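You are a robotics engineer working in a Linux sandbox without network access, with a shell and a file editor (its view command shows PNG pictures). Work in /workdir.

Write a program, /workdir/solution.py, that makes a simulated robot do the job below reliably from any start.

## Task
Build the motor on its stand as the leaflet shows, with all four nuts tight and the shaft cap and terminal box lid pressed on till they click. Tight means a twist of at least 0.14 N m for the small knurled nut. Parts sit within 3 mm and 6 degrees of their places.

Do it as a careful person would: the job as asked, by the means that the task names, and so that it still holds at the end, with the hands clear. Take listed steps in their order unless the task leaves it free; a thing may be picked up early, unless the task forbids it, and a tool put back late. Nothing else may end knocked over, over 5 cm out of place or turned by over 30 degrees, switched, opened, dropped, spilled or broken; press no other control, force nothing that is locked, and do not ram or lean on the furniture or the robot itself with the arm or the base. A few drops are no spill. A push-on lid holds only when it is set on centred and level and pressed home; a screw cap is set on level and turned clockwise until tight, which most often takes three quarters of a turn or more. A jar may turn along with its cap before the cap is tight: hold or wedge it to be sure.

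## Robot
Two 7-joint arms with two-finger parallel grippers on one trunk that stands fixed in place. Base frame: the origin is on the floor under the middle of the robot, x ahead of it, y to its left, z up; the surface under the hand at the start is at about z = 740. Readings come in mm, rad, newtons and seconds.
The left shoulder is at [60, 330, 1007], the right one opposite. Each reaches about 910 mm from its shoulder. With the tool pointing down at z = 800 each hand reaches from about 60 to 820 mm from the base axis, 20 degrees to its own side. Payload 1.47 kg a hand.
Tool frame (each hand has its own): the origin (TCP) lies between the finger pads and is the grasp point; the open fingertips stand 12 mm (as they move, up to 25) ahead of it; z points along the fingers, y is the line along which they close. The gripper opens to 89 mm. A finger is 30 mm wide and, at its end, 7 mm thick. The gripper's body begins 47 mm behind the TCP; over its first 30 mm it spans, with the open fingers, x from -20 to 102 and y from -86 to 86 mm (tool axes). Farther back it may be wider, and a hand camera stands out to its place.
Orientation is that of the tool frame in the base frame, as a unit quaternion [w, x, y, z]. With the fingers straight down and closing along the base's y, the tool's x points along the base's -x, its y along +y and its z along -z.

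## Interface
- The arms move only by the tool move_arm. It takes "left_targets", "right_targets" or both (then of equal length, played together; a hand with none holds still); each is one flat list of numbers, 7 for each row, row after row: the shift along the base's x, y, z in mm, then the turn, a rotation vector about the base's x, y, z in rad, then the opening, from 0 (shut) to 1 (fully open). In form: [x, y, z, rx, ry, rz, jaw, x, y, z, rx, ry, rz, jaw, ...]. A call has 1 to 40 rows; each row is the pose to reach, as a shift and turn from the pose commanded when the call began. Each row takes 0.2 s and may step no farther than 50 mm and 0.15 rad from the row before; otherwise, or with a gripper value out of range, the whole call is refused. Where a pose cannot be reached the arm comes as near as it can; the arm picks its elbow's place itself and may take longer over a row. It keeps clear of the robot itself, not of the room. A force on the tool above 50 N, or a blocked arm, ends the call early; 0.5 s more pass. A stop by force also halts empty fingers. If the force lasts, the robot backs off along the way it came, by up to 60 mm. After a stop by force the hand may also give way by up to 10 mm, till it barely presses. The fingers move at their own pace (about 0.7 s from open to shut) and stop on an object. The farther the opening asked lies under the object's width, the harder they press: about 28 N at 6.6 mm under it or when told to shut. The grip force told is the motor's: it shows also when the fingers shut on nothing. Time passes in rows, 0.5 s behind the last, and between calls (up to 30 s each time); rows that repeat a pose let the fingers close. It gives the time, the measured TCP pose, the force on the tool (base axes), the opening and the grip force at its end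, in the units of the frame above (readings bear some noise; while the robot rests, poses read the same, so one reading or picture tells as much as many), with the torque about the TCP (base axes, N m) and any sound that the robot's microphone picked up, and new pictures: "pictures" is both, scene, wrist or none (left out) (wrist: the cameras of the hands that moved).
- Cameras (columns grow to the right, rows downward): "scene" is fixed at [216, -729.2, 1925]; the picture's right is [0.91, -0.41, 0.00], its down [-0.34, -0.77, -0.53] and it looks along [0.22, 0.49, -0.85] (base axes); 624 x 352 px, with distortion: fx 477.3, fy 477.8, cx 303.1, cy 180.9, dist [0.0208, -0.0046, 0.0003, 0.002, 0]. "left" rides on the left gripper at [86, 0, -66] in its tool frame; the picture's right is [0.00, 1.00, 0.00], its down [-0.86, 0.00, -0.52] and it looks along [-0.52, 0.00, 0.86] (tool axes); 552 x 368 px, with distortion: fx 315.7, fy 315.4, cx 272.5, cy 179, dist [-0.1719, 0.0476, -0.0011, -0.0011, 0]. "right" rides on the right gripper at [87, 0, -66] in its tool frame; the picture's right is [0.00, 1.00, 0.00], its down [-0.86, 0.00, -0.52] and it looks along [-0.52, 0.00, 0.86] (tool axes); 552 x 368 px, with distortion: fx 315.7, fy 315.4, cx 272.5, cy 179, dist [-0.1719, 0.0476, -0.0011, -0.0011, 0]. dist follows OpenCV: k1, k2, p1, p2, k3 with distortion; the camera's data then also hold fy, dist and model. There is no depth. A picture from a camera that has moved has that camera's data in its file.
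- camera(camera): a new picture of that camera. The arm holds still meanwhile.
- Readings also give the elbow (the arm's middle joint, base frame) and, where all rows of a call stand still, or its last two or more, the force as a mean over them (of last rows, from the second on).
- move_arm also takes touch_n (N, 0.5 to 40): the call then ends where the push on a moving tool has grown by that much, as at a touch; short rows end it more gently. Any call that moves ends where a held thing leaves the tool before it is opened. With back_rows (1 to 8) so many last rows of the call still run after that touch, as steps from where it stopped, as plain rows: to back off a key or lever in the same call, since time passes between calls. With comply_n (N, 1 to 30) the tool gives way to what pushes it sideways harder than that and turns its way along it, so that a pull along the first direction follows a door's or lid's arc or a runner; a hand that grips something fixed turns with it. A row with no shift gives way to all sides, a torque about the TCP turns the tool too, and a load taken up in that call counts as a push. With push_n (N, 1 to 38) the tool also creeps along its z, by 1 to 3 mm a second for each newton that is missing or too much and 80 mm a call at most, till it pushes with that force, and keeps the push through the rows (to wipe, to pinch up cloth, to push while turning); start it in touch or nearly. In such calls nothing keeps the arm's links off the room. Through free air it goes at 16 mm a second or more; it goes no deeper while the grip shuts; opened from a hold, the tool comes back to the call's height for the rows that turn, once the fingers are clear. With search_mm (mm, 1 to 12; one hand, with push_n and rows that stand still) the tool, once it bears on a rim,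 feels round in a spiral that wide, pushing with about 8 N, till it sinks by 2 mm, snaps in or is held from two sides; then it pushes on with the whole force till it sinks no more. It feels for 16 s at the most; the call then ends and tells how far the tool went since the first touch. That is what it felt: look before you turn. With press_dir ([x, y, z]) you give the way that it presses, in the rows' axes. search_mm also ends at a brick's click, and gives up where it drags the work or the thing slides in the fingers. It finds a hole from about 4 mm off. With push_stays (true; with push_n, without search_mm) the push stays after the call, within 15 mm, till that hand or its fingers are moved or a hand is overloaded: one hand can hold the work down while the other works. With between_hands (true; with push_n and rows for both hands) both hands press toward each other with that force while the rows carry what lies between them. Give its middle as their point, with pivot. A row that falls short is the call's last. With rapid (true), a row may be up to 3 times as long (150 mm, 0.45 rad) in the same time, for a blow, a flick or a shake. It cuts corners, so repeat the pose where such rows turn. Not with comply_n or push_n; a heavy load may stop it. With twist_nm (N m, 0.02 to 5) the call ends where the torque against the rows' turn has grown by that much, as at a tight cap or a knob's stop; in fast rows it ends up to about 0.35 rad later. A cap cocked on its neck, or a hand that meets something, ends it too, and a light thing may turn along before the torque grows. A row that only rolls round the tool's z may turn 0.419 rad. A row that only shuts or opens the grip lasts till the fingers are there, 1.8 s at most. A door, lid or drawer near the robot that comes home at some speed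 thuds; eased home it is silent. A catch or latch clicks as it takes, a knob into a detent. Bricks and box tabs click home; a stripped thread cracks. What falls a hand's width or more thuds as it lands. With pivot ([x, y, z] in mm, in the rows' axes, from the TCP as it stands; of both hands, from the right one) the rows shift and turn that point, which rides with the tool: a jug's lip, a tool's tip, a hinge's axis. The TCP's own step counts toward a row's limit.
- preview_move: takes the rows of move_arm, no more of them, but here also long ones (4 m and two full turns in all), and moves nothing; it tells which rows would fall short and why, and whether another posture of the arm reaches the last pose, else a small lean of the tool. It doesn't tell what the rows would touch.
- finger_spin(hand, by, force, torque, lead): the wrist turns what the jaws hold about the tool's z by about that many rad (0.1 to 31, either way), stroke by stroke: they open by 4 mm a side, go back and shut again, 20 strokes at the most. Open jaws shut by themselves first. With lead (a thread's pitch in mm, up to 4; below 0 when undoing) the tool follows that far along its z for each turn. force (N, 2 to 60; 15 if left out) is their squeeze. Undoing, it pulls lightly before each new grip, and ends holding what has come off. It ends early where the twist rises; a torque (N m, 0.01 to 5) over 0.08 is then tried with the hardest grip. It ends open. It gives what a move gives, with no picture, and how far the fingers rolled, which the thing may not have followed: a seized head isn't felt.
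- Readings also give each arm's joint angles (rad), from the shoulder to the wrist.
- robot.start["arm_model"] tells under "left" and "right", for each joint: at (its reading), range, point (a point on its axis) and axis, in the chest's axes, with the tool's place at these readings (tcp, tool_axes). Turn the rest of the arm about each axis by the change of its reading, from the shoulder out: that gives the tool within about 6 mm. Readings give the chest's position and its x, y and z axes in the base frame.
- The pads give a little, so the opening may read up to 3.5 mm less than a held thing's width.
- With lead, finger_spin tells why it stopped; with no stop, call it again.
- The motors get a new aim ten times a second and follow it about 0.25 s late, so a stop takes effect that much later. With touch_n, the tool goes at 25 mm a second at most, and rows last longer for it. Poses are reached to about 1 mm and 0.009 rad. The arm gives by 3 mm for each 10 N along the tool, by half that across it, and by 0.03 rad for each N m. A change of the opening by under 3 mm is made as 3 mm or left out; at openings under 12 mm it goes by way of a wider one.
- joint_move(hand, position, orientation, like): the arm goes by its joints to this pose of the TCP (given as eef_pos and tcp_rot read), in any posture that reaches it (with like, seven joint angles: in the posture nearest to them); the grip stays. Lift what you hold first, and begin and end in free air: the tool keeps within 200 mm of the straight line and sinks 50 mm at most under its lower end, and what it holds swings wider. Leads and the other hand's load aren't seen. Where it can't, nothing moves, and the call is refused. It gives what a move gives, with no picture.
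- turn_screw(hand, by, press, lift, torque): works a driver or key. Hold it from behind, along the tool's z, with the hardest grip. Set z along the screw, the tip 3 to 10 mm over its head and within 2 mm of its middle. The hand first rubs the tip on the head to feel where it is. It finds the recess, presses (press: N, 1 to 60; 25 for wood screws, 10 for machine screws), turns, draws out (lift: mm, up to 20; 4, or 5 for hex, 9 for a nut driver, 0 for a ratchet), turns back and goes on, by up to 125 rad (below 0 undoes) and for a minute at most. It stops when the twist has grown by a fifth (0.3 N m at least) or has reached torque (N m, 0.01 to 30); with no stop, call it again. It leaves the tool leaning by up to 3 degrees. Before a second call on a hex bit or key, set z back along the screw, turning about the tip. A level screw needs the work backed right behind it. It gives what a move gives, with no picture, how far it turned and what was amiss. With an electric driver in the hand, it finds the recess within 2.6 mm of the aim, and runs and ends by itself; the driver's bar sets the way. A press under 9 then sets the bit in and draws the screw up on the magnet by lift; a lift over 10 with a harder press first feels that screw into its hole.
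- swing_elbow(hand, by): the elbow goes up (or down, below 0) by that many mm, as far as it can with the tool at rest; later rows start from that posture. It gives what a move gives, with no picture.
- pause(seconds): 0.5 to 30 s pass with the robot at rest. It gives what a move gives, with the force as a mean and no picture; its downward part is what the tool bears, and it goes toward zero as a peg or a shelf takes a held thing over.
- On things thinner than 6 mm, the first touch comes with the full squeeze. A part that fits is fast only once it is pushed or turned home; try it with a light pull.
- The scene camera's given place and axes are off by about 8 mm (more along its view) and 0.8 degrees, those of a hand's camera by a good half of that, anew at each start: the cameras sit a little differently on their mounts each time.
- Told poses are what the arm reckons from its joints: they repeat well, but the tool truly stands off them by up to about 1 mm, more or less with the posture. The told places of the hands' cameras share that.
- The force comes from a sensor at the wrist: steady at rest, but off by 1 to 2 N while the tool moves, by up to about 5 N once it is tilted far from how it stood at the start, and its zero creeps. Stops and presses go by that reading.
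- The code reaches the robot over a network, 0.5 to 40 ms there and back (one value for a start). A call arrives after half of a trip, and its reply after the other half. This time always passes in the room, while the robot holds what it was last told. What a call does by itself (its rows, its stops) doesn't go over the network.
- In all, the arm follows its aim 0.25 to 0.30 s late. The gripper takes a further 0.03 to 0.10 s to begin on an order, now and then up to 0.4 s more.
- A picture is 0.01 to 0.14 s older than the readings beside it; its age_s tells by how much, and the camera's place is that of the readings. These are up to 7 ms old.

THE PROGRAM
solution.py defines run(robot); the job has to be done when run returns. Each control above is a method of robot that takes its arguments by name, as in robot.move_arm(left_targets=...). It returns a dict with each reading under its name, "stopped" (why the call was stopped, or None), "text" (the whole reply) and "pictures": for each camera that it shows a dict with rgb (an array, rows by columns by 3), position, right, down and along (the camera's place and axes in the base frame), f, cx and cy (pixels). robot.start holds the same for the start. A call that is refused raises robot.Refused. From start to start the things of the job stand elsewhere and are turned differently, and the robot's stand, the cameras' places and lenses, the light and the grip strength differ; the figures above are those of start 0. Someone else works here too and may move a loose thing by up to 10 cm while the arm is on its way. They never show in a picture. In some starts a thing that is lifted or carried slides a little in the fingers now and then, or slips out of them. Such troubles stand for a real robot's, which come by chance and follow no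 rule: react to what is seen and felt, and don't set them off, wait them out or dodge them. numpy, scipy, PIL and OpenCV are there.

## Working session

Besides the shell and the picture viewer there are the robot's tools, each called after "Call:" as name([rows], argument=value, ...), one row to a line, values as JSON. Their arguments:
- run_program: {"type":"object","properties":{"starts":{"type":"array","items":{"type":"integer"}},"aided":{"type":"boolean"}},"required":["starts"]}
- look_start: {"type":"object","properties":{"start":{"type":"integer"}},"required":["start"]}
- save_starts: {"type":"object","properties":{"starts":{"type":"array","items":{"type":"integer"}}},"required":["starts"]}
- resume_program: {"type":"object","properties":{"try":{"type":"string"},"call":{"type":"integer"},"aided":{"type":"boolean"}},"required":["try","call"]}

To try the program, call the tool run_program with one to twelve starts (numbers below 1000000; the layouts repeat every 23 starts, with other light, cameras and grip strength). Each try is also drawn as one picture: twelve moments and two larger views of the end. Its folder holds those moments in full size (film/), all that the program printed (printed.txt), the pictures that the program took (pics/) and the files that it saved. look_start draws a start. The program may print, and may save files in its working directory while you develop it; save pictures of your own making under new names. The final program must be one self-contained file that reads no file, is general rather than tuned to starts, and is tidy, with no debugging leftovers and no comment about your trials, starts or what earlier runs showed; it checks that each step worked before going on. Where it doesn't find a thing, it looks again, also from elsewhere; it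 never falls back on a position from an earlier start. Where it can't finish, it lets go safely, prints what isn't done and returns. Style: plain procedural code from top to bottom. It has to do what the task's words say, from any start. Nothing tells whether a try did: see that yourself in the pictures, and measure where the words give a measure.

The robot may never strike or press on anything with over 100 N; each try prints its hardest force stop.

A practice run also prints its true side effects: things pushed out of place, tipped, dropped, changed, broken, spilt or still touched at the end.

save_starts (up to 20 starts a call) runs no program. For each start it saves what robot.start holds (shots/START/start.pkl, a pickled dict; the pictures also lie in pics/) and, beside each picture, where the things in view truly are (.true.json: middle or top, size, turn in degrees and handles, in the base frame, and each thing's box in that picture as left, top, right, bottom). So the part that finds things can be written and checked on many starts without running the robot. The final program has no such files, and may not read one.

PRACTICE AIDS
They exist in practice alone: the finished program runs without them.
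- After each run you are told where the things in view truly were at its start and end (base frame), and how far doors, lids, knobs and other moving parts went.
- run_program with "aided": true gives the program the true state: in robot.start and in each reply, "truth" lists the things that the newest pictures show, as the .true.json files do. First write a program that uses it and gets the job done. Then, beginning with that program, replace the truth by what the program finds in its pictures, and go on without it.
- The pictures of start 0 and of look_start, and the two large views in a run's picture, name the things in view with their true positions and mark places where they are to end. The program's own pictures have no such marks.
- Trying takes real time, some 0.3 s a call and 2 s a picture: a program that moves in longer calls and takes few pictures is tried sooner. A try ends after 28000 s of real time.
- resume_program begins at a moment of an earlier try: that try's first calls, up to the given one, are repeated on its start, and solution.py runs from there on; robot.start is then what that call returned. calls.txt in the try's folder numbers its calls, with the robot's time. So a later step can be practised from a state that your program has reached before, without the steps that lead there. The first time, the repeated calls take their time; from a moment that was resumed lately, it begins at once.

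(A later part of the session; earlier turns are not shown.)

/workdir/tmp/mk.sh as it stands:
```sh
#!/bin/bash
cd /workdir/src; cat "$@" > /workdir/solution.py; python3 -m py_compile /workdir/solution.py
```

Call:
run_program(starts=[2004,2013,2001,2002,2003,2005,2006,2007,2008,2009,2010,2011])

```text
start 2004: the program ran to its end; ended at 1120 s after 536 calls; force stops 0; side effects: none; picture: runs/036_start2004/film.png
truly, at the start (base frame, mm): motor flange stand middle [716.0, 106.0, 798.0], turned 5.0 degrees; preload washer middle [469.0, 285.0, 759.0], turned -84.0 degrees; ball bearing middle [501.0, 141.0, 744.0], turned -100.0 degrees; fan motor stator middle [609.0, 268.0, 762.0], turned -149.0 degrees; cage rotor middle [785.0, 438.0, 822.0], turned -77.0 degrees; brass spacer middle [528.0, 407.0, 744.0], turned 170.0 degrees; ball bearing middle [620.0, 492.0, 744.0], turned -146.0 degrees; rear end shield middle [530.0, 29.0, 757.0], turned -14.0 degrees; shaft seal middle [425.0, -36.0, 744.0], turned -24.0 degrees; cooling fan middle [700.0, -137.0, 752.0], turned 42.0 degrees; run capacitor middle [693.0, 442.0, 771.0], turned -42.0 degrees; small knurled nut middle [564.0, 133.0, 750.0], turned -46.0 degrees; small knurled nut middle [513.0, -187.0, 750.0], turned -87.0 degrees; small knurled nut middle [452.0, 133.0, 750.0], turned -129.0 degrees; small knurled nut middle [585.0, -163.0, 750.0], turned -43.0 degrees; shaft cap middle [500.0, -74.0, 747.0], turned 164.0 degrees
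truly, at the end (base frame, mm): motor flange stand middle [686.0, 122.0, 798.0], turned -12.0 degrees; fan motor stator middle [685.0, 123.0, 814.0], turned 78.0 degrees; rear end shield middle [685.0, 122.0, 841.0], turned -12.0 degrees; cooling fan middle [685.0, 123.0, 882.0], turned 64.0 degrees; run capacitor middle [617.0, 137.0, 819.0], turned 104.0 degrees; small knurled nut middle [723.0, 147.0, 858.0], turned -110.0 degrees; small knurled nut middle [660.0, 160.0, 858.0], turned 87.0 degrees; small knurled nut middle [646.0, 98.0, 858.0], turned -1.0 degrees; shaft cap middle [685.0, 123.0, 902.0], turned -173.0 degrees

start 2013: the program ran to its end; ended at 992 s after 454 calls; force stops 0; side effects: none; picture: runs/036_start2013/film.png
truly, at the start (base frame, mm): motor flange stand middle [700.0, 110.0, 798.0], turned 0.0 degrees; preload washer middle [481.0, 203.0, 759.0], turned -66.0 degrees; ball bearing middle [719.0, 329.0, 744.0], turned -2.0 degrees; fan motor stator middle [633.0, 252.0, 762.0], turned 104.0 degrees; cage rotor middle [791.0, 413.0, 822.0], turned -69.0 degrees; brass spacer middle [489.0, 134.0, 744.0], turned 113.0 degrees; ball bearing middle [527.0, 427.0, 744.0], turned 66.0 degrees; rear end shield middle [576.0, -209.0, 757.0], turned -86.0 degrees; shaft seal middle [644.0, -100.0, 744.0], turned 44.0 degrees; cooling fan middle [768.0, -74.0, 752.0], turned -177.0 degrees; run capacitor middle [741.0, 243.0, 771.0], turned 100.0 degrees; small knurled nut middle [561.0, -40.0, 750.0], turned 108.0 degrees; small knurled nut middle [571.0, 15.0, 750.0], turned 16.0 degrees; small knurled nut middle [496.0, 7.0, 750.0], turned 87.0 degrees; small knurled nut middle [724.0, 5.0, 750.0], turned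 6.0 degrees; shaft cap middle [641.0, -48.0, 747.0], turned -34.0 degrees
truly, at the end (base frame, mm): motor flange stand middle [678.0, 129.0, 798.0], turned 2.0 degrees; fan motor stator middle [677.0, 128.0, 814.0], turned 2.0 degrees; rear end shield middle [677.0, 129.0, 841.0], turned -88.0 degrees; cooling fan middle [676.0, 128.0, 882.0], turned -144.0 degrees; run capacitor middle [608.0, 126.0, 819.0], turned -92.0 degrees; small knurled nut middle [646.0, 95.0, 858.0], turned -157.0 degrees; small knurled nut middle [643.0, 159.0, 858.0], turned -144.0 degrees; small knurled nut middle [707.0, 162.0, 858.0], turned -71.0 degrees; shaft cap middle [676.0, 128.0, 902.0], turned -17.0 degrees; terminal box lid middle [754.0, 132.0, 818.0], turned 93.0 degrees; washer rest middle [481.0, 203.0, 749.0], turned -66.0 degrees; red pole coil middle [625.0, -624.0, 752.0], turned 0.0 degrees

start 2001: the program ran to its end; ended at 959 s after 444 calls; force stops 0; side effects: none; picture: runs/036_start2001/film.png
truly, at the start (base frame, mm): motor flange stand middle [532.0, -7.0, 798.0], turned -86.0 degrees; preload washer middle [364.0, 53.0, 759.0], turned -65.0 degrees; ball bearing middle [665.0, -63.0, 744.0], turned -139.0 degrees; fan motor stator middle [585.0, 172.0, 762.0], turned 61.0 degrees; cage rotor middle [628.0, 298.0, 822.0], turned -103.0 degrees; brass spacer middle [621.0, 440.0, 744.0], turned 35.0 degrees; ball bearing middle [424.0, 223.0, 744.0], turned 170.0 degrees; rear end shield middle [387.0, -159.0, 757.0], turned -176.0 degrees; shaft seal middle [366.0, -253.0, 744.0], turned 4.0 degrees; cooling fan middle [555.0, -246.0, 752.0], turned 121.0 degrees; run capacitor middle [414.0, -61.0, 771.0],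 turned -111.0 degrees; small knurled nut middle [528.0, -384.0, 750.0], turned -127.0 degrees; small knurled nut middle [702.0, -213.0, 750.0], turned -128.0 degrees; small knurled nut middle [411.0, -386.0, 750.0], turned -30.0 degrees; small knurled nut middle [350.0, -398.0, 750.0], turned 97.0 degrees; shaft cap middle [459.0, -155.0, 747.0], turned -1.0 degrees
truly, at the end (base frame, mm): motor flange stand middle [532.0, -7.0, 798.0], turned -86.0 degrees; fan motor stator middle [532.0, -6.0, 814.0], turned 4.0 degrees; rear end shield middle [532.0, -5.0, 841.0], turned -176.0 degrees; cooling fan middle [532.0, -6.0, 882.0], turned 144.0 degrees; run capacitor middle [528.0, 64.0, 819.0], turned 88.0 degrees; small knurled nut middle [498.0, 25.0, 858.0], turned 161.0 degrees; small knurled nut middle [566.0, -35.0, 858.0], turned -65.0 degrees; small knurled nut middle [502.0, -39.0, 858.0], turned 121.0 degrees; small knurled nut middle [562.0, 29.0, 858.0], turned 6.0 degrees; shaft cap middle [532.0, -6.0, 902.0], turned 19.0 degrees; short stepped mandrel middle [510.0, 570.0, 793.0], turned -90.0 degrees; rotor holder middle [627.0, 299.0, 765.0], turned -103.0 degrees

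start 2002: the program ran to its end; ended at 1005 s after 479 calls; force stops 0; side effects: none; picture: runs/036_start2002/film.png
truly, at the start (base frame, mm): motor flange stand middle [604.0, 60.0, 798.0], turned -177.0 degrees; preload washer middle [409.0, 127.0, 759.0], turned -83.0 degrees; ball bearing middle [526.0, 325.0, 744.0], turned -94.0 degrees; fan motor stator middle [492.0, 508.0, 762.0], turned 97.0 degrees; cage rotor middle [612.0, 339.0, 822.0], turned -119.0 degrees; brass spacer middle [699.0, 164.0, 744.0], turned -18.0 degrees; ball bearing middle [783.0, 339.0, 744.0], turned -120.0 degrees; rear end shield middle [603.0, -141.0, 757.0], turned 82.0 degrees; shaft seal middle [389.0, 8.0, 744.0], turned 22.0 degrees; cooling fan middle [758.0, -171.0, 752.0], turned 79.0 degrees; run capacitor middle [665.0, 235.0, 771.0], turned -79.0 degrees; small knurled nut middle [509.0, -301.0, 750.0], turned 41.0 degrees; small knurled nut middle [387.0, -238.0, 750.0], turned -65.0 degrees; small knurled nut middle [724.0, -316.0, 750.0], turned -35.0 degrees; small knurled nut middle [444.0, -174.0, 750.0], turned -122.0 degrees; shaft cap middle [386.0, -106.0, 747.0], turned 165.0 degrees
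truly, at the end (base frame, mm): motor flange stand middle [604.0, 60.0, 798.0], turned -177.0 degrees; fan motor stator middle [606.0, 60.0, 814.0], turned 2.0 degrees; rear end shield middle [605.0, 61.0, 841.0], turned 92.0 degrees; cooling fan middle [606.0, 61.0, 882.0], turned 97.0 degrees; run capacitor middle [675.0, 63.0, 819.0], turned 51.0 degrees; small knurled nut middle [636.0, 94.0, 858.0], turned 77.0 degrees; small knurled nut middle [572.0, 91.0, 858.0], turned 87.0 degrees; small knurled nut middle [639.0, 30.0, 858.0], turned 152.0 degrees; small knurled nut middle [575.0, 27.0, 858.0], turned -129.0 degrees; shaft cap middle [606.0, 61.0, 902.0], turned -132.0 degrees; terminal box lid middle [528.0, 56.0, 818.0], turned 93.0 degrees; rotor holder middle [612.0, 339.0, 765.0], turned -119.0 degrees; short stepped mandrel middle [560.0, 670.0, 793.0], turned -90.0 degrees; washer rest middle [409.0, 127.0, 749.0], turned -83.0 degrees

start 2003: the program ran to its end; ended at 867 s after 392 calls; force stops 0; side effects: none; picture: runs/036_start2003/film.png
truly, at the start (base frame, mm): motor flange stand middle [577.0, 16.0, 798.0], turned -91.0 degrees; preload washer middle [458.0, 184.0, 759.0], turned -81.0 degrees; ball bearing middle [725.0, 372.0, 744.0], turned -11.0 degrees; fan motor stator middle [425.0, 37.0, 762.0], turned -64.0 degrees; cage rotor middle [606.0, 185.0, 822.0], turned -90.0 degrees; brass spacer middle [583.0, 330.0, 744.0], turned -159.0 degrees; ball bearing middle [711.0, 260.0, 744.0], turned -49.0 degrees; rear end shield middle [641.0, -170.0, 757.0], turned -175.0 degrees; shaft seal middle [379.0, -396.0, 744.0], turned 61.0 degrees; cooling fan middle [522.0, -366.0, 752.0], turned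 5.0 degrees; run capacitor middle [716.0, 65.0, 771.0], turned -172.0 degrees; small knurled nut middle [515.0, -283.0, 750.0], turned 40.0 degrees; small knurled nut middle [690.0, -381.0, 750.0], turned 169.0 degrees; small knurled nut middle [630.0, -299.0, 750.0], turned 89.0 degrees; small knurled nut middle [493.0, -122.0, 750.0], turned 39.0 degrees; shaft cap middle [408.0, -192.0, 747.0], turned 81.0 degrees
truly, at the end (base frame, mm): motor flange stand middle [577.0, 16.0, 798.0], turned -91.0 degrees; fan motor stator middle [577.0, 18.0, 814.0], turned -91.0 degrees; rear end shield middle [577.0, 19.0, 841.0], turned 179.0 degrees; cooling fan middle [577.0, 18.0, 882.0], turned 48.0 degrees; run capacitor middle [578.0, 88.0, 819.0], turned -24.0 degrees; small knurled nut middle [545.0, 51.0, 858.0], turned -168.0 degrees; small knurled nut middle [609.0, 50.0, 858.0], turned -54.0 degrees; small knurled nut middle [544.0, -13.0, 858.0], turned -132.0 degrees; small knurled nut middle [608.0, -14.0, 858.0], turned 13.0 degrees; shaft cap middle [577.0, 18.0, 902.0], turned 79.0 degrees; terminal box lid middle [575.0, -59.0, 819.0], turned -91.0 degrees; short stepped mandrel middle [560.0, 570.0, 793.0], turned -90.0 degrees; washer rest middle [458.0, 184.0, 749.0], turned -81.0 degrees; rotor holder middle [606.0, 185.0, 765.0], turned -90.0 degrees

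start 2005: the program ran to its end; ended at 838 s after 387 calls; force stops 0; side effects: none; picture: runs/036_start2005/film.png
truly, at the start (base frame, mm): motor flange stand middle [580.0, 18.0, 798.0], turned -96.0 degrees; preload washer middle [461.0, 245.0, 759.0], turned -88.0 degrees; ball bearing middle [522.0, 347.0, 744.0], turned 135.0 degrees; fan motor stator middle [522.0, 457.0, 762.0], turned -158.0 degrees; cage rotor middle [566.0, 214.0, 822.0], turned -124.0 degrees; brass spacer middle [436.0, 156.0, 744.0], turned 39.0 degrees; ball bearing middle [418.0, -33.0, 744.0], turned -169.0 degrees; rear end shield middle [515.0, -289.0, 757.0], turned -59.0 degrees; shaft seal middle [690.0, -57.0, 744.0], turned -64.0 degrees; cooling fan middle [635.0, -200.0, 752.0], turned 171.0 degrees; run capacitor middle [660.0, 190.0, 771.0], turned -118.0 degrees; small knurled nut middle [374.0, 175.0, 750.0], turned 12.0 degrees; small knurled nut middle [388.0, -270.0, 750.0], turned -116.0 degrees; small knurled nut middle [588.0, -383.0, 750.0], turned 4.0 degrees; small knurled nut middle [426.0, -90.0, 750.0], turned -20.0 degrees; shaft cap middle [650.0, -339.0, 747.0], turned -4.0 degrees
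truly, at the end (base frame, mm): motor flange stand middle [580.0, 18.0, 798.0], turned -96.0 degrees; fan motor stator middle [581.0, 20.0, 814.0], turned 174.0 degrees; rear end shield middle [581.0, 20.0, 841.0], turned -6.0 degrees; cooling fan middle [581.0, 20.0, 882.0], turned -166.0 degrees; run capacitor middle [588.0, 89.0, 819.0], turned -49.0 degrees; small knurled nut middle [552.0, 55.0, 858.0], turned -150.0 degrees; small knurled nut middle [546.0, -8.0, 858.0], turned 49.0 degrees; small knurled nut middle [616.0, 49.0, 858.0], turned -169.0 degrees; shaft cap middle [580.0, 20.0, 902.0], turned 38.0 degrees; washer rest middle [461.0, 245.0, 749.0], turned -88.0 degrees; short stepped mandrel middle [560.0, 620.0, 793.0], turned -90.0 degrees; rotor holder middle [566.0, 214.0, 765.0], turned -124.0 degrees; red pole coil middle [575.0, -674.0, 752.0], turned 0.0 degrees

start 2006: the program ran to its end; ended at 904 s after 428 calls; force stops 0; side effects: none; picture: runs/036_start2006/film.png
truly, at the start (base frame, mm): motor flange stand middle [514.0, 19.0, 798.0], turned 160.0 degrees; preload washer middle [437.0, 203.0, 759.0], turned -95.0 degrees; ball bearing middle [609.0, 201.0, 744.0], turned -114.0 degrees; fan motor stator middle [520.0, 476.0, 762.0], turned 32.0 degrees; cage rotor middle [706.0, 377.0, 822.0], turned -105.0 degrees; brass spacer middle [511.0, 365.0, 744.0], turned -28.0 degrees; ball bearing middle [686.0, 108.0, 744.0], turned -83.0 degrees; rear end shield middle [524.0, -198.0, 757.0], turned -162.0 degrees; shaft seal middle [575.0, -108.0, 744.0], turned -6.0 degrees; cooling fan middle [498.0, -337.0, 752.0], turned 150.0 degrees; run capacitor middle [633.0, -165.0, 771.0], turned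 20.0 degrees; small knurled nut middle [636.0, -216.0, 750.0], turned 80.0 degrees; small knurled nut middle [682.0, -253.0, 750.0], turned 98.0 degrees; small knurled nut middle [406.0, -171.0, 750.0], turned 168.0 degrees; small knurled nut middle [384.0, -128.0, 750.0], turned 152.0 degrees; shaft cap middle [735.0, -273.0, 747.0], turned -73.0 degrees
truly, at the end (base frame, mm): motor flange stand middle [514.0, 19.0, 798.0], turned 160.0 degrees; ball bearing middle [516.0, 18.0, 850.0], turned -134.0 degrees; fan motor stator middle [516.0, 19.0, 814.0], turned 70.0 degrees; cage rotor middle [516.0, 19.0, 830.0], turned -140.0 degrees; rear end shield middle [516.0, 18.0, 841.0], turned -110.0 degrees; shaft seal middle [516.0, 19.0, 863.0], turned 3.0 degrees; cooling fan middle [516.0, 19.0, 882.0], turned -170.0 degrees; run capacitor middle [580.0, -4.0, 819.0], turned -120.0 degrees; small knurled nut middle [496.0, 59.0, 858.0], turned 146.0 degrees; small knurled nut middle [535.0, -22.0, 858.0], turned -106.0 degrees; small knurled nut middle [557.0, 38.0, 858.0], turned -30.0 degrees; small knurled nut middle [475.0, -1.0, 858.0], turned -20.0 degrees; shaft cap middle [516.0, 19.0, 902.0], turned -48.0 degrees; terminal box lid middle [442.0, 45.0, 818.0], turned 70.0 degrees; short stepped mandrel middle [560.0, 620.0, 793.0], turned -90.0 degrees; washer rest middle [437.0, 203.0, 749.0], turned -95.0 degrees

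start 2007: the program ran to its end; ended at 919 s after 413 calls; force stops 0; side effects: none; picture: runs/036_start2007/film.png
truly, at the start (base frame, mm): motor flange stand middle [491.0, 55.0, 798.0], turned 89.0 degrees; preload washer middle [418.0, 206.0, 759.0], turned -96.0 degrees; ball bearing middle [518.0, 224.0, 744.0], turned -90.0 degrees; fan motor stator middle [484.0, 476.0, 762.0], turned -78.0 degrees; cage rotor middle [608.0, 371.0, 822.0], turned -95.0 degrees; brass spacer middle [379.0, 284.0, 744.0], turned 46.0 degrees; ball bearing middle [584.0, 242.0, 744.0], turned 160.0 degrees; rear end shield middle [573.0, -118.0, 757.0], turned -83.0 degrees; shaft seal middle [432.0, -201.0, 744.0], turned -84.0 degrees; cooling fan middle [693.0, -272.0, 752.0], turned -8.0 degrees; run capacitor middle [734.0, -119.0, 771.0], turned 44.0 degrees; small knurled nut middle [614.0, 108.0, 750.0], turned -65.0 degrees; small knurled nut middle [488.0, -139.0, 750.0], turned -91.0 degrees; small knurled nut middle [514.0, -305.0, 750.0], turned 147.0 degrees; small knurled nut middle [582.0, -234.0, 750.0], turned 70.0 degrees; shaft cap middle [461.0, -282.0, 747.0], turned 84.0 degrees
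truly, at the end (base frame, mm): motor flange stand middle [491.0, 55.0, 798.0], turned 89.0 degrees; fan motor stator middle [491.0, 53.0, 814.0], turned -91.0 degrees; rear end shield middle [491.0, 53.0, 841.0], turned -91.0 degrees; cooling fan middle [491.0, 53.0, 882.0], turned 36.0 degrees; run capacitor middle [489.0, -16.0, 819.0], turned 177.0 degrees; small knurled nut middle [459.0, 86.0, 858.0], turned 19.0 degrees; small knurled nut middle [458.0, 22.0, 858.0], turned -52.0 degrees; small knurled nut middle [523.0, 84.0, 858.0], turned -170.0 degrees; shaft cap middle [491.0, 53.0, 902.0], turned 110.0 degrees; terminal box lid middle [493.0, 131.0, 818.0], turned -1.0 degrees; rotor holder middle [607.0, 371.0, 765.0], turned -95.0 degrees; short stepped mandrel middle [560.0, 620.0, 793.0], turned -90.0 degrees; washer rest middle [418.0, 206.0, 749.0], turned -96.0 degrees; red pole coil middle [575.0, -674.0, 752.0], turned 0.0 degrees

start 2008: the program ran to its end; ended at 1040 s after 424 calls; force stops 0; side effects: none; picture: runs/036_start2008/film.png
truly, at the start (base frame, mm): motor flange stand middle [630.0, -12.0, 798.0], turned -90.0 degrees; preload washer middle [494.0, 131.0, 759.0], turned -93.0 degrees; ball bearing middle [525.0, 31.0, 744.0], turned 105.0 degrees; fan motor stator middle [600.0, 159.0, 762.0], turned -80.0 degrees; cage rotor middle [688.0, 272.0, 822.0], turned -87.0 degrees; brass spacer middle [810.0, 169.0, 744.0], turned -101.0 degrees; ball bearing middle [461.0, 66.0, 744.0], turned -108.0 degrees; rear end shield middle [564.0, -188.0, 757.0], turned 19.0 degrees; shaft seal middle [725.0, -156.0, 744.0], turned 1.0 degrees; cooling fan middle [807.0, -341.0, 752.0], turned -77.0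 degrees; run capacitor middle [710.0, 145.0, 771.0], turned 125.0 degrees; small knurled nut middle [698.0, -194.0, 750.0], turned 88.0 degrees; small knurled nut middle [647.0, -296.0, 750.0], turned -140.0 degrees; small knurled nut middle [494.0, -96.0, 750.0], turned 40.0 degrees; small knurled nut middle [527.0, -289.0, 750.0], turned 128.0 degrees; shaft cap middle [496.0, -364.0, 747.0], turned 158.0 degrees
truly, at the end (base frame, mm): motor flange stand middle [630.0, -12.0, 798.0], turned -90.0 degrees; fan motor stator middle [630.0, -10.0, 814.0], turned -90.0 degrees; rear end shield middle [631.0, -9.0, 841.0], turned 0.0 degrees; cooling fan middle [630.0, -10.0, 882.0], turned -52.0 degrees; run capacitor middle [630.0, 59.0, 819.0], turned -99.0 degrees; small knurled nut middle [662.0, -42.0, 858.0], turned -175.0 degrees; small knurled nut middle [662.0, 22.0, 858.0], turned 28.0 degrees; small knurled nut middle [598.0, 22.0, 858.0], turned 72.0 degrees; small knurled nut middle [598.0, -42.0, 858.0], turned -65.0 degrees; shaft cap middle [630.0, -10.0, 902.0], turned -172.0 degrees; terminal box lid middle [630.0, -88.0, 818.0], turned 180.0 degrees; washer rest middle [494.0, 131.0, 749.0], turned -93.0 degrees; rotor holder middle [688.0, 272.0, 765.0], turned -87.0 degrees

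start 2009: the program ran to its end; ended at 1101 s after 419 calls; force stops 0; side effects: none; picture: runs/036_start2009/film.png
truly, at the start (base frame, mm): motor flange stand middle [582.0, 52.0, 798.0], turned -8.0 degrees; preload washer middle [495.0, 259.0, 759.0], turned -126.0 degrees; ball bearing middle [623.0, 365.0, 744.0], turned -174.0 degrees; fan motor stator middle [724.0, 198.0, 762.0], turned -105.0 degrees; cage rotor middle [746.0, 350.0, 822.0], turned -53.0 degrees; brass spacer middle [736.0, 115.0, 744.0], turned 123.0 degrees; ball bearing middle [533.0, 364.0, 744.0], turned 93.0 degrees; rear end shield middle [766.0, -19.0, 757.0], turned -10.0 degrees; shaft seal middle [508.0, -157.0, 744.0], turned 163.0 degrees; cooling fan middle [684.0, -327.0, 752.0], turned 24.0 degrees; run capacitor middle [599.0, 185.0, 771.0], turned 133.0 degrees; small knurled nut middle [594.0, -164.0, 750.0], turned -52.0 degrees; small knurled nut middle [454.0, -186.0, 750.0], turned -116.0 degrees; small knurled nut middle [707.0, -199.0, 750.0], turned -121.0 degrees; small knurled nut middle [503.0, -265.0, 750.0], turned 112.0 degrees; shaft cap middle [804.0, -259.0, 747.0], turned -167.0 degrees
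truly, at the end (base frame, mm): motor flange stand middle [582.0, 52.0, 798.0], turned -8.0 degrees; fan motor stator middle [581.0, 52.0, 814.0], turned -7.0 degrees; rear end shield middle [580.0, 52.0, 841.0], turned -8.0 degrees; cooling fan middle [580.0, 52.0, 882.0], turned 59.0 degrees; run capacitor middle [512.0, 61.0, 819.0], turned 110.0 degrees; small knurled nut middle [616.0, 79.0, 858.0], turned -55.0 degrees; small knurled nut middle [544.0, 24.0, 858.0], turned 14.0 degrees; small knurled nut middle [607.0, 16.0, 858.0], turned 75.0 degrees; small knurled nut middle [553.0, 88.0, 858.0], turned -51.0 degrees; shaft cap middle [580.0, 52.0, 902.0], turned -131.0 degrees; terminal box lid middle [657.0, 41.0, 818.0], turned -7.0 degrees; washer rest middle [495.0, 259.0, 749.0], turned -126.0 degrees; short stepped mandrel middle [610.0, 620.0, 793.0], turned -90.0 degrees

start 2010: the program ran to its end; ended at 851 s after 412 calls; force stops 0; side effects: none; picture: runs/036_start2010/film.png
truly, at the start (base frame, mm): motor flange stand middle [428.0, 2.0, 798.0], turned -87.0 degrees; preload washer middle [285.0, 201.0, 759.0], turned -79.0 degrees; ball bearing middle [314.0, -34.0, 744.0], turned -57.0 degrees; fan motor stator middle [396.0, 190.0, 762.0], turned -97.0 degrees; cage rotor middle [519.0, 219.0, 822.0], turned -124.0 degrees; brass spacer middle [374.0, 307.0, 744.0], turned -107.0 degrees; ball bearing middle [242.0, 88.0, 744.0], turned 16.0 degrees; rear end shield middle [603.0, -326.0, 757.0], turned -117.0 degrees; shaft seal middle [227.0, -83.0, 744.0], turned -92.0 degrees; cooling fan middle [424.0, -367.0, 752.0], turned 178.0 degrees; run capacitor middle [558.0, -152.0, 771.0], turned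 4.0 degrees; small knurled nut middle [312.0, -204.0, 750.0], turned 81.0 degrees; small knurled nut middle [555.0, 98.0, 750.0], turned 18.0 degrees; small knurled nut middle [349.0, -339.0, 750.0], turned 33.0 degrees; small knurled nut middle [270.0, -385.0, 750.0], turned 61.0 degrees; shaft cap middle [288.0, -91.0, 747.0], turned 138.0 degrees
truly, at the end (base frame, mm): motor flange stand middle [428.0, 2.0, 798.0], turned -87.0 degrees; fan motor stator middle [428.0, 4.0, 814.0], turned -177.0 degrees; rear end shield middle [428.0, 4.0, 841.0], turned -87.0 degrees; cooling fan middle [427.0, 4.0, 882.0], turned -132.0 degrees; run capacitor middle [424.0, 73.0, 819.0], turned -98.0 degrees; small knurled nut middle [394.0, 34.0, 858.0], turned -107.0 degrees; small knurled nut middle [461.0, -27.0, 858.0], turned 85.0 degrees; small knurled nut middle [397.0, -30.0, 858.0], turned -150.0 degrees; small knurled nut middle [458.0, 37.0, 858.0], turned -106.0 degrees; shaft cap middle [427.0, 4.0, 902.0], turned 144.0 degrees; terminal box lid middle [432.0, -74.0, 818.0], turned 2.0 degrees; short stepped mandrel middle [410.0, 570.0, 793.0], turned -90.0 degrees; rotor holder middle [519.0, 219.0, 765.0], turned -124.0 degrees; washer rest middle [285.0, 201.0, 749.0], turned -79.0 degrees; red pole coil middle [513.0, -724.0, 752.0], turned -10.0 degrees

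start 2011: the program ran to its end; ended at 865 s after 406 calls; force stops 0; side effects: none; picture: runs/036_start2011/film.png
truly, at the start (base frame, mm): motor flange stand middle [479.0, -13.0, 798.0], turned -91.0 degrees; preload washer middle [311.0, 98.0, 759.0], turned -81.0 degrees; ball bearing middle [341.0, 280.0, 744.0], turned -140.0 degrees; fan motor stator middle [468.0, 342.0, 762.0], turned -82.0 degrees; cage rotor middle [521.0, 184.0, 822.0], turned -110.0 degrees; brass spacer middle [318.0, 186.0, 744.0], turned -53.0 degrees; ball bearing middle [378.0, 203.0, 744.0], turned -46.0 degrees; rear end shield middle [331.0, -19.0, 757.0], turned -28.0 degrees; shaft seal middle [414.0, -262.0, 744.0], turned 68.0 degrees; cooling fan middle [587.0, -203.0, 752.0], turned -108.0 degrees; run capacitor middle [661.0, 280.0, 771.0], turned -110.0 degrees; small knurled nut middle [619.0, 39.0, 750.0], turned 8.0 degrees; small knurled nut middle [442.0, -316.0, 750.0], turned -29.0 degrees; small knurled nut middle [547.0, -317.0, 750.0], turned 54.0 degrees; small knurled nut middle [372.0, -198.0, 750.0], turned -138.0 degrees; shaft cap middle [559.0, -420.0, 747.0], turned -39.0 degrees
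truly, at the end (base frame, mm): motor flange stand middle [479.0, -13.0, 798.0], turned -91.0 degrees; fan motor stator middle [479.0, -11.0, 814.0], turned -91.0 degrees; rear end shield middle [479.0, -11.0, 841.0], turned -1.0 degrees; cooling fan middle [479.0, -11.0, 882.0], turned -82.0 degrees; run capacitor middle [480.0, 58.0, 819.0], turned 9.0 degrees; small knurled nut middle [511.0, -44.0, 858.0], turned 27.0 degrees; small knurled nut middle [447.0, -43.0, 858.0], turned 143.0 degrees; small knurled nut middle [511.0, 20.0, 858.0], turned -148.0 degrees; small knurled nut middle [447.0, 21.0, 858.0], turned 25.0 degrees; shaft cap middle [479.0, -11.0, 902.0], turned 7.0 degrees; terminal box lid middle [478.0, -89.0, 818.0], turned -91.0 degrees; short stepped mandrel middle [460.0, 520.0, 793.0], turned -90.0 degrees; rotor holder middle [520.0, 185.0, 765.0], turned -110.0 degrees
```

```bash
cd /workdir; cp solution.py tmp/clean_v2.py; for d in runs/036_*; do echo "$d: $(cat $d/printed.txt | head -3)"; done; ls runs/036_start2004 runs/036_start2004/film; cat tmp/final.py | head -30; grep -c "left the tool" runs/036_*/calls.txt; sed -n 100,104p runs/036_start2004/calls.txt | cut -c1-250
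```

```text
runs/036_start2001: 
runs/036_start2002: 
runs/036_start2003: 
runs/036_start2004: 
runs/036_start2005: 
runs/036_start2006: 
runs/036_start2007: 
runs/036_start2008: 
runs/036_start2009: 
runs/036_start2010: 
runs/036_start2011: 
runs/036_start2013: 
runs/036_start2004:
calls.txt
film
film.png
pics
printed.txt
solution.py

runs/036_start2004/film:
00_0s.png
01_43s.png
02_97s.png
03_140s.png
04_206s.png
05_261s.png
06_366s.png
07_454s.png
08_630s.png
09_869s.png
10_965s.png
11_1120s.png
"""Builds the fan motor on its stand in the order of the leaflet.

The hand cameras find the parts and are calibrated on the stand. Each part is measured
where it lies, again in the fingers, set in by touch, and checked before the next one.
Lengths are in mm and angles in degrees; a part's frame has its origin under its middle.
"""
from collections import namedtuple
from contextlib import suppress
from functools import lru_cache

import cv2
import numpy as np
from scipy import ndimage
from scipy.spatial.transform import Rotation

# ---------------------------------------------------------------- geometry

def unit(v):
    return v / (np.linalg.norm(v, axis=-1, keepdims=True) + 1e-12)


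def turn(vector):
    return Rotation.from_rotvec(vector).as_matrix()


def turn_vector(R):
    return Rotation.from_matrix(R).as_rotvec()


def rz(degrees):
runs/036_start2001/calls.txt:0
runs/036_start2002/calls.txt:0
runs/036_start2003/calls.txt:0
runs/036_start2004/calls.txt:0
runs/036_start2005/calls.txt:0
runs/036_start2006/calls.txt:0
runs/036_start2007/calls.txt:0
runs/036_start2008/calls.txt:0
runs/036_start2009/calls.txt:0
runs/036_start2010/calls.txt:0
runs/036_start2011/calls.txt:0
runs/036_start2013/calls.txt:0
100 195.8 s move_arm
101 195.9 s camera
102 202.8 s move_arm
103 205.8 s move_arm
104 205.8 s camera
```

View /workdir/runs/036_start2004/film.png

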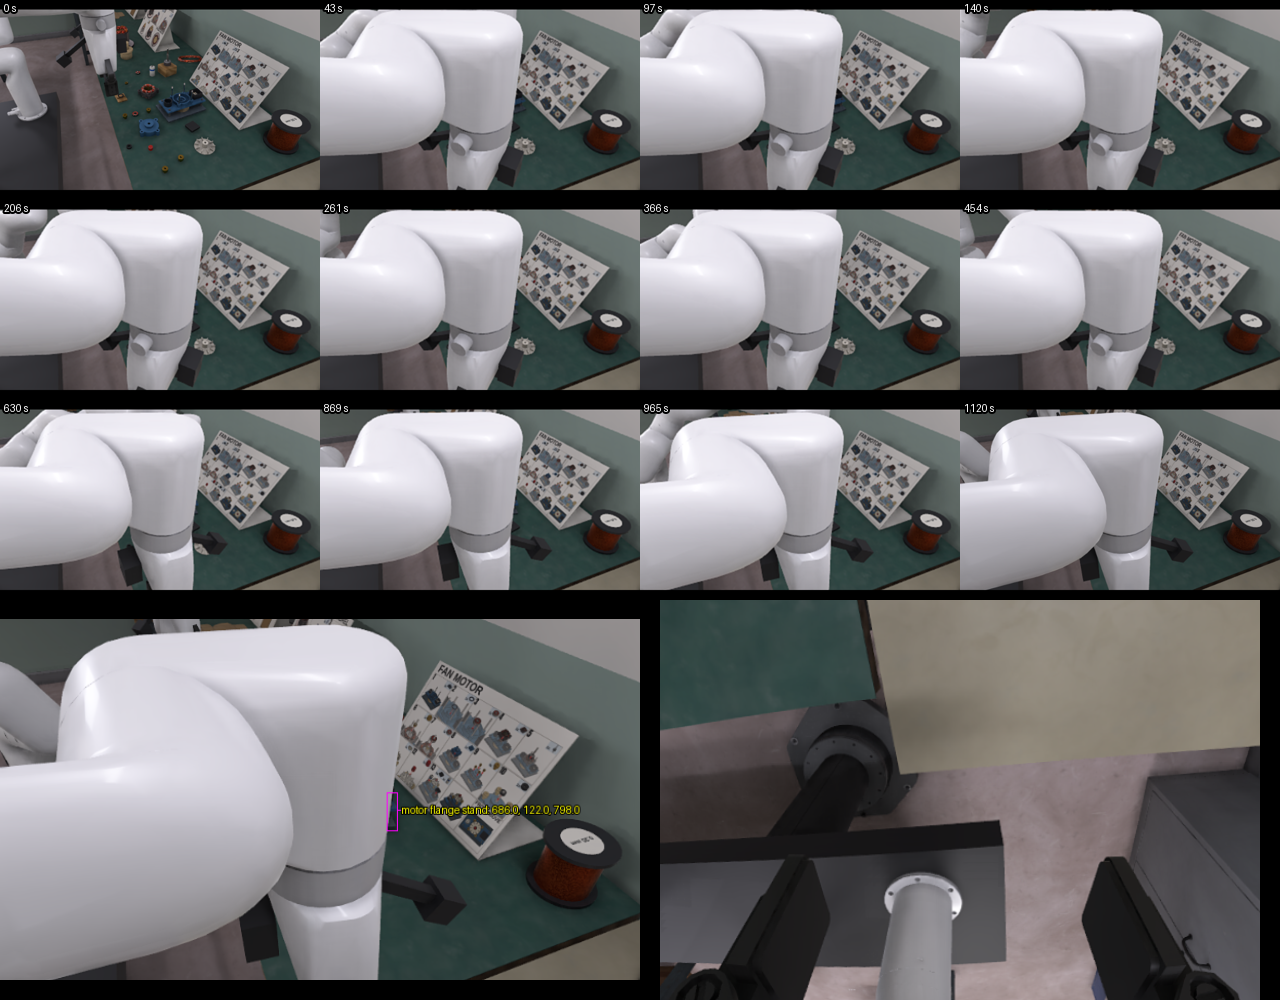

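```bash
cd /workdir; ls runs/036_start2004/pics | tail -4; python3 - <<'EOF'
import glob,cv2,numpy as np
ims=[]
for d in sorted(glob.glob('runs/036_*')):
    f=sorted(glob.glob(d+'/pics/*.png'),key=lambda p:int(p.split('/')[-1].split('_')[0]))[-1]
    im=cv2.resize(cv2.imread(f)[::-1,::-1],(460,307));cv2.putText(im,d[-4:],(5,20),0,.7,(0,255,255),2);ims.append(im)
cv2.imwrite('tmp/o.jpg',np.vstack([np.hstack(ims[i:i+4]) for i in (0,4,8)]))
EOF
```

```text
580_left.json
580_left.png
587_left.json
587_left.png
```

View /workdir/tmp/o.jpg

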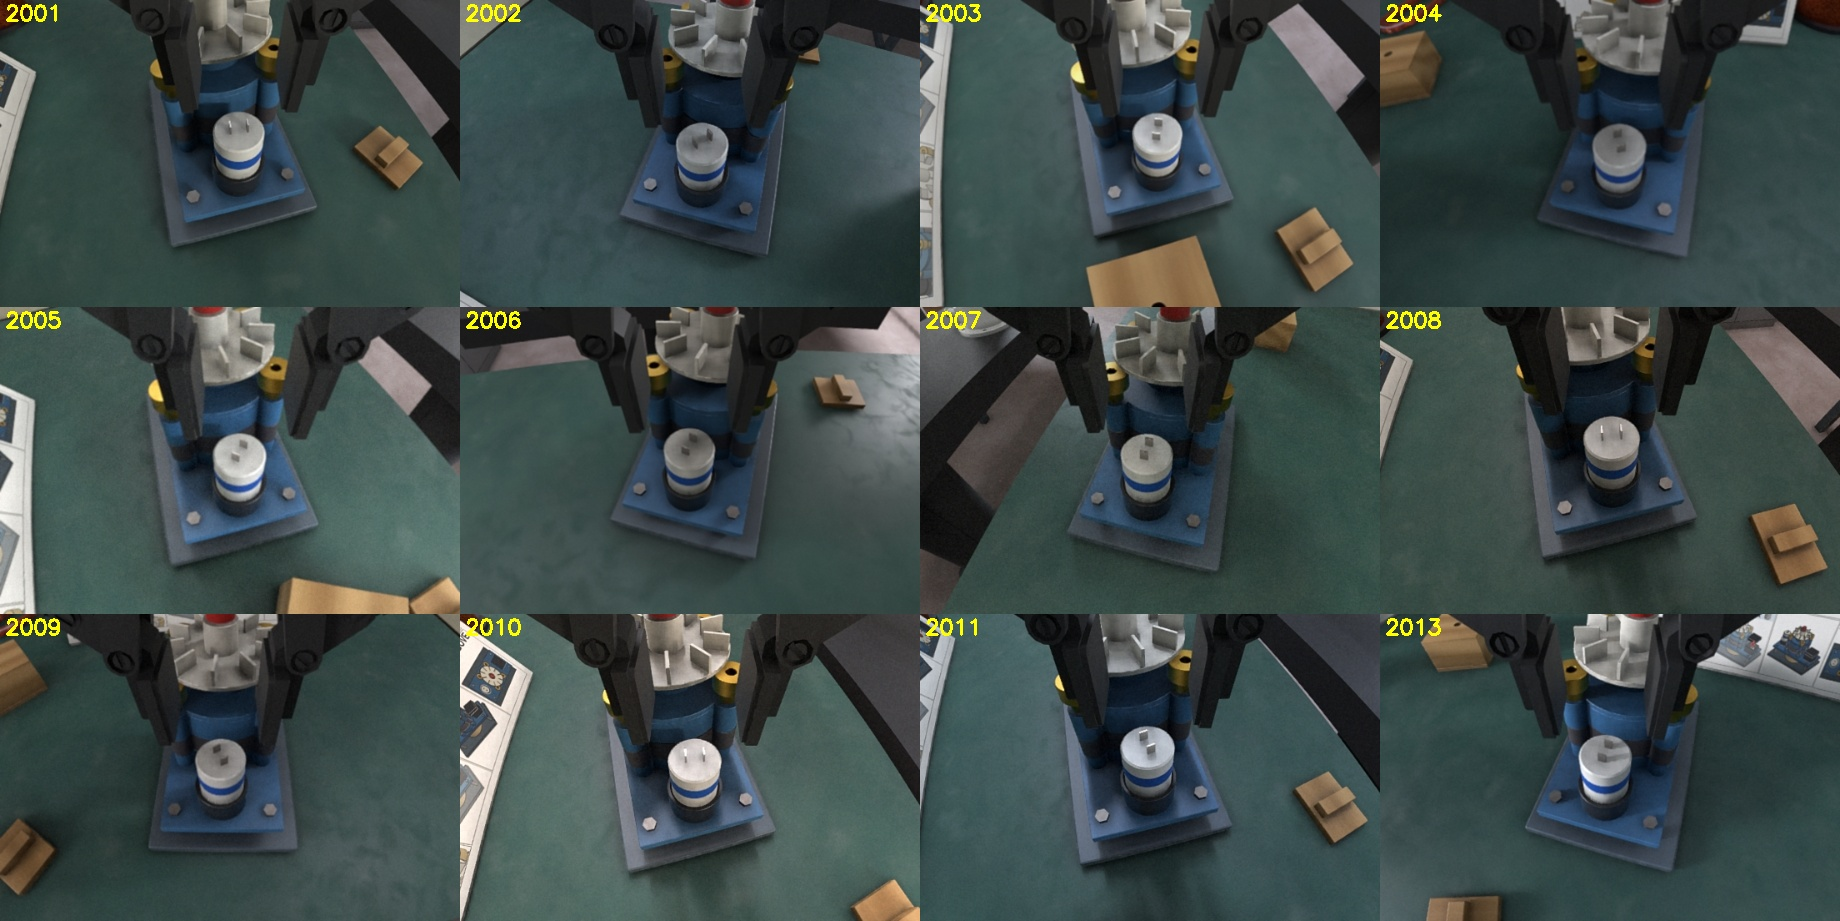

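```bash
cd /workdir/src; ../tmp/mk.sh [0-9]*.py dev.py; cat ../tmp/sumlog.py; cat ../tmp/slips.py | head -30
```

```text
import sys,re,glob
for d in sorted(glob.glob(f'/workdir/runs/{sys.argv[1]}_start*')):
    out=[];seen=set()
    for l in open(d+'/log.txt'):
        c=re.match(r'\[(\d+)',l);c=c.group(1) if c else ''
        if '=== STEP' in l: out.append('|'+l.split()[-1][:4])
        elif 'TROUBLE' in l:
            t=l.split('TROUBLE')[1].strip().replace('the ','').replace(' in fingers','').replace("hand didn't get to where it was sent","short");out.append(f'[{c} {t}]')
        elif '** find_in_place' in l and ' False fast' in l: out.append(f'({c} unseated)')
        elif 'look_at' in l and 'STEP' not in l and out and out[-1]!='L': out.append('L')
        elif '** start_thread False' in l: out.append(f'({c} nothread)')
        elif 'unwind' in l and 'begin' not in l: out.append('U')
        elif 'plan_grasp' in l and l.strip().endswith('False'): out.append('relay')
        elif 'Traceback' in l or 'REFUSED' in l: out.append('CRASH '+l[:80])
        elif ' END ' in l: out.append(l.strip())
        if 'heard' in l and 'snap' not in l: out.append(f"<{c} {l.split('heard')[1].strip()[:20]}>")
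    print(d.split('start')[-1],' '.join(out))
import glob,re,numpy as np
for d in sorted(glob.glob('/workdir/runs/0[1-3]*_start*')):
    try: L=open(d+'/log.txt').read().split('\n')
    except: continue
    stand=None;inj=-99;g=None
    for i,l in enumerate(L):
        m=re.search(r'\*\* calibrate \w+ \[\s*([\d.-]+)\s+([\d.-]+)',l)
        if m: stand=np.array(m.groups(),float)
        if 'INJECT' in l: inj=i
        m=re.search(r'\] [LR] (\S+) (\d+) p \[\s*([\d.-]+)\s+([\d.-]+)\s+([\d.-]+)',l)
        if m:
            last=m
            if m.group(1).startswith('grasp') or m.group(1).startswith('close_on'): g=np.array(m.groups()[2:],float)
        if 'slipped' in l and 'TROUBLE' in l and i-inj>5 and stand is not None and '!!' in l and 'slipped' not in L[i-1]:
            p=np.array(last.groups()[2:],float)
            kind=l.split('the ')[1].split()[0]
            if kind=='washer' and 'grasp' in l: continue
            print(d[14:],kind,last.group(1),'from stand %.0f'%np.linalg.norm(p[:2]-stand),'from grasp %.0f'%np.linalg.norm(p-g),'total %.0f'%np.linalg.norm(g[:2]-stand))
```

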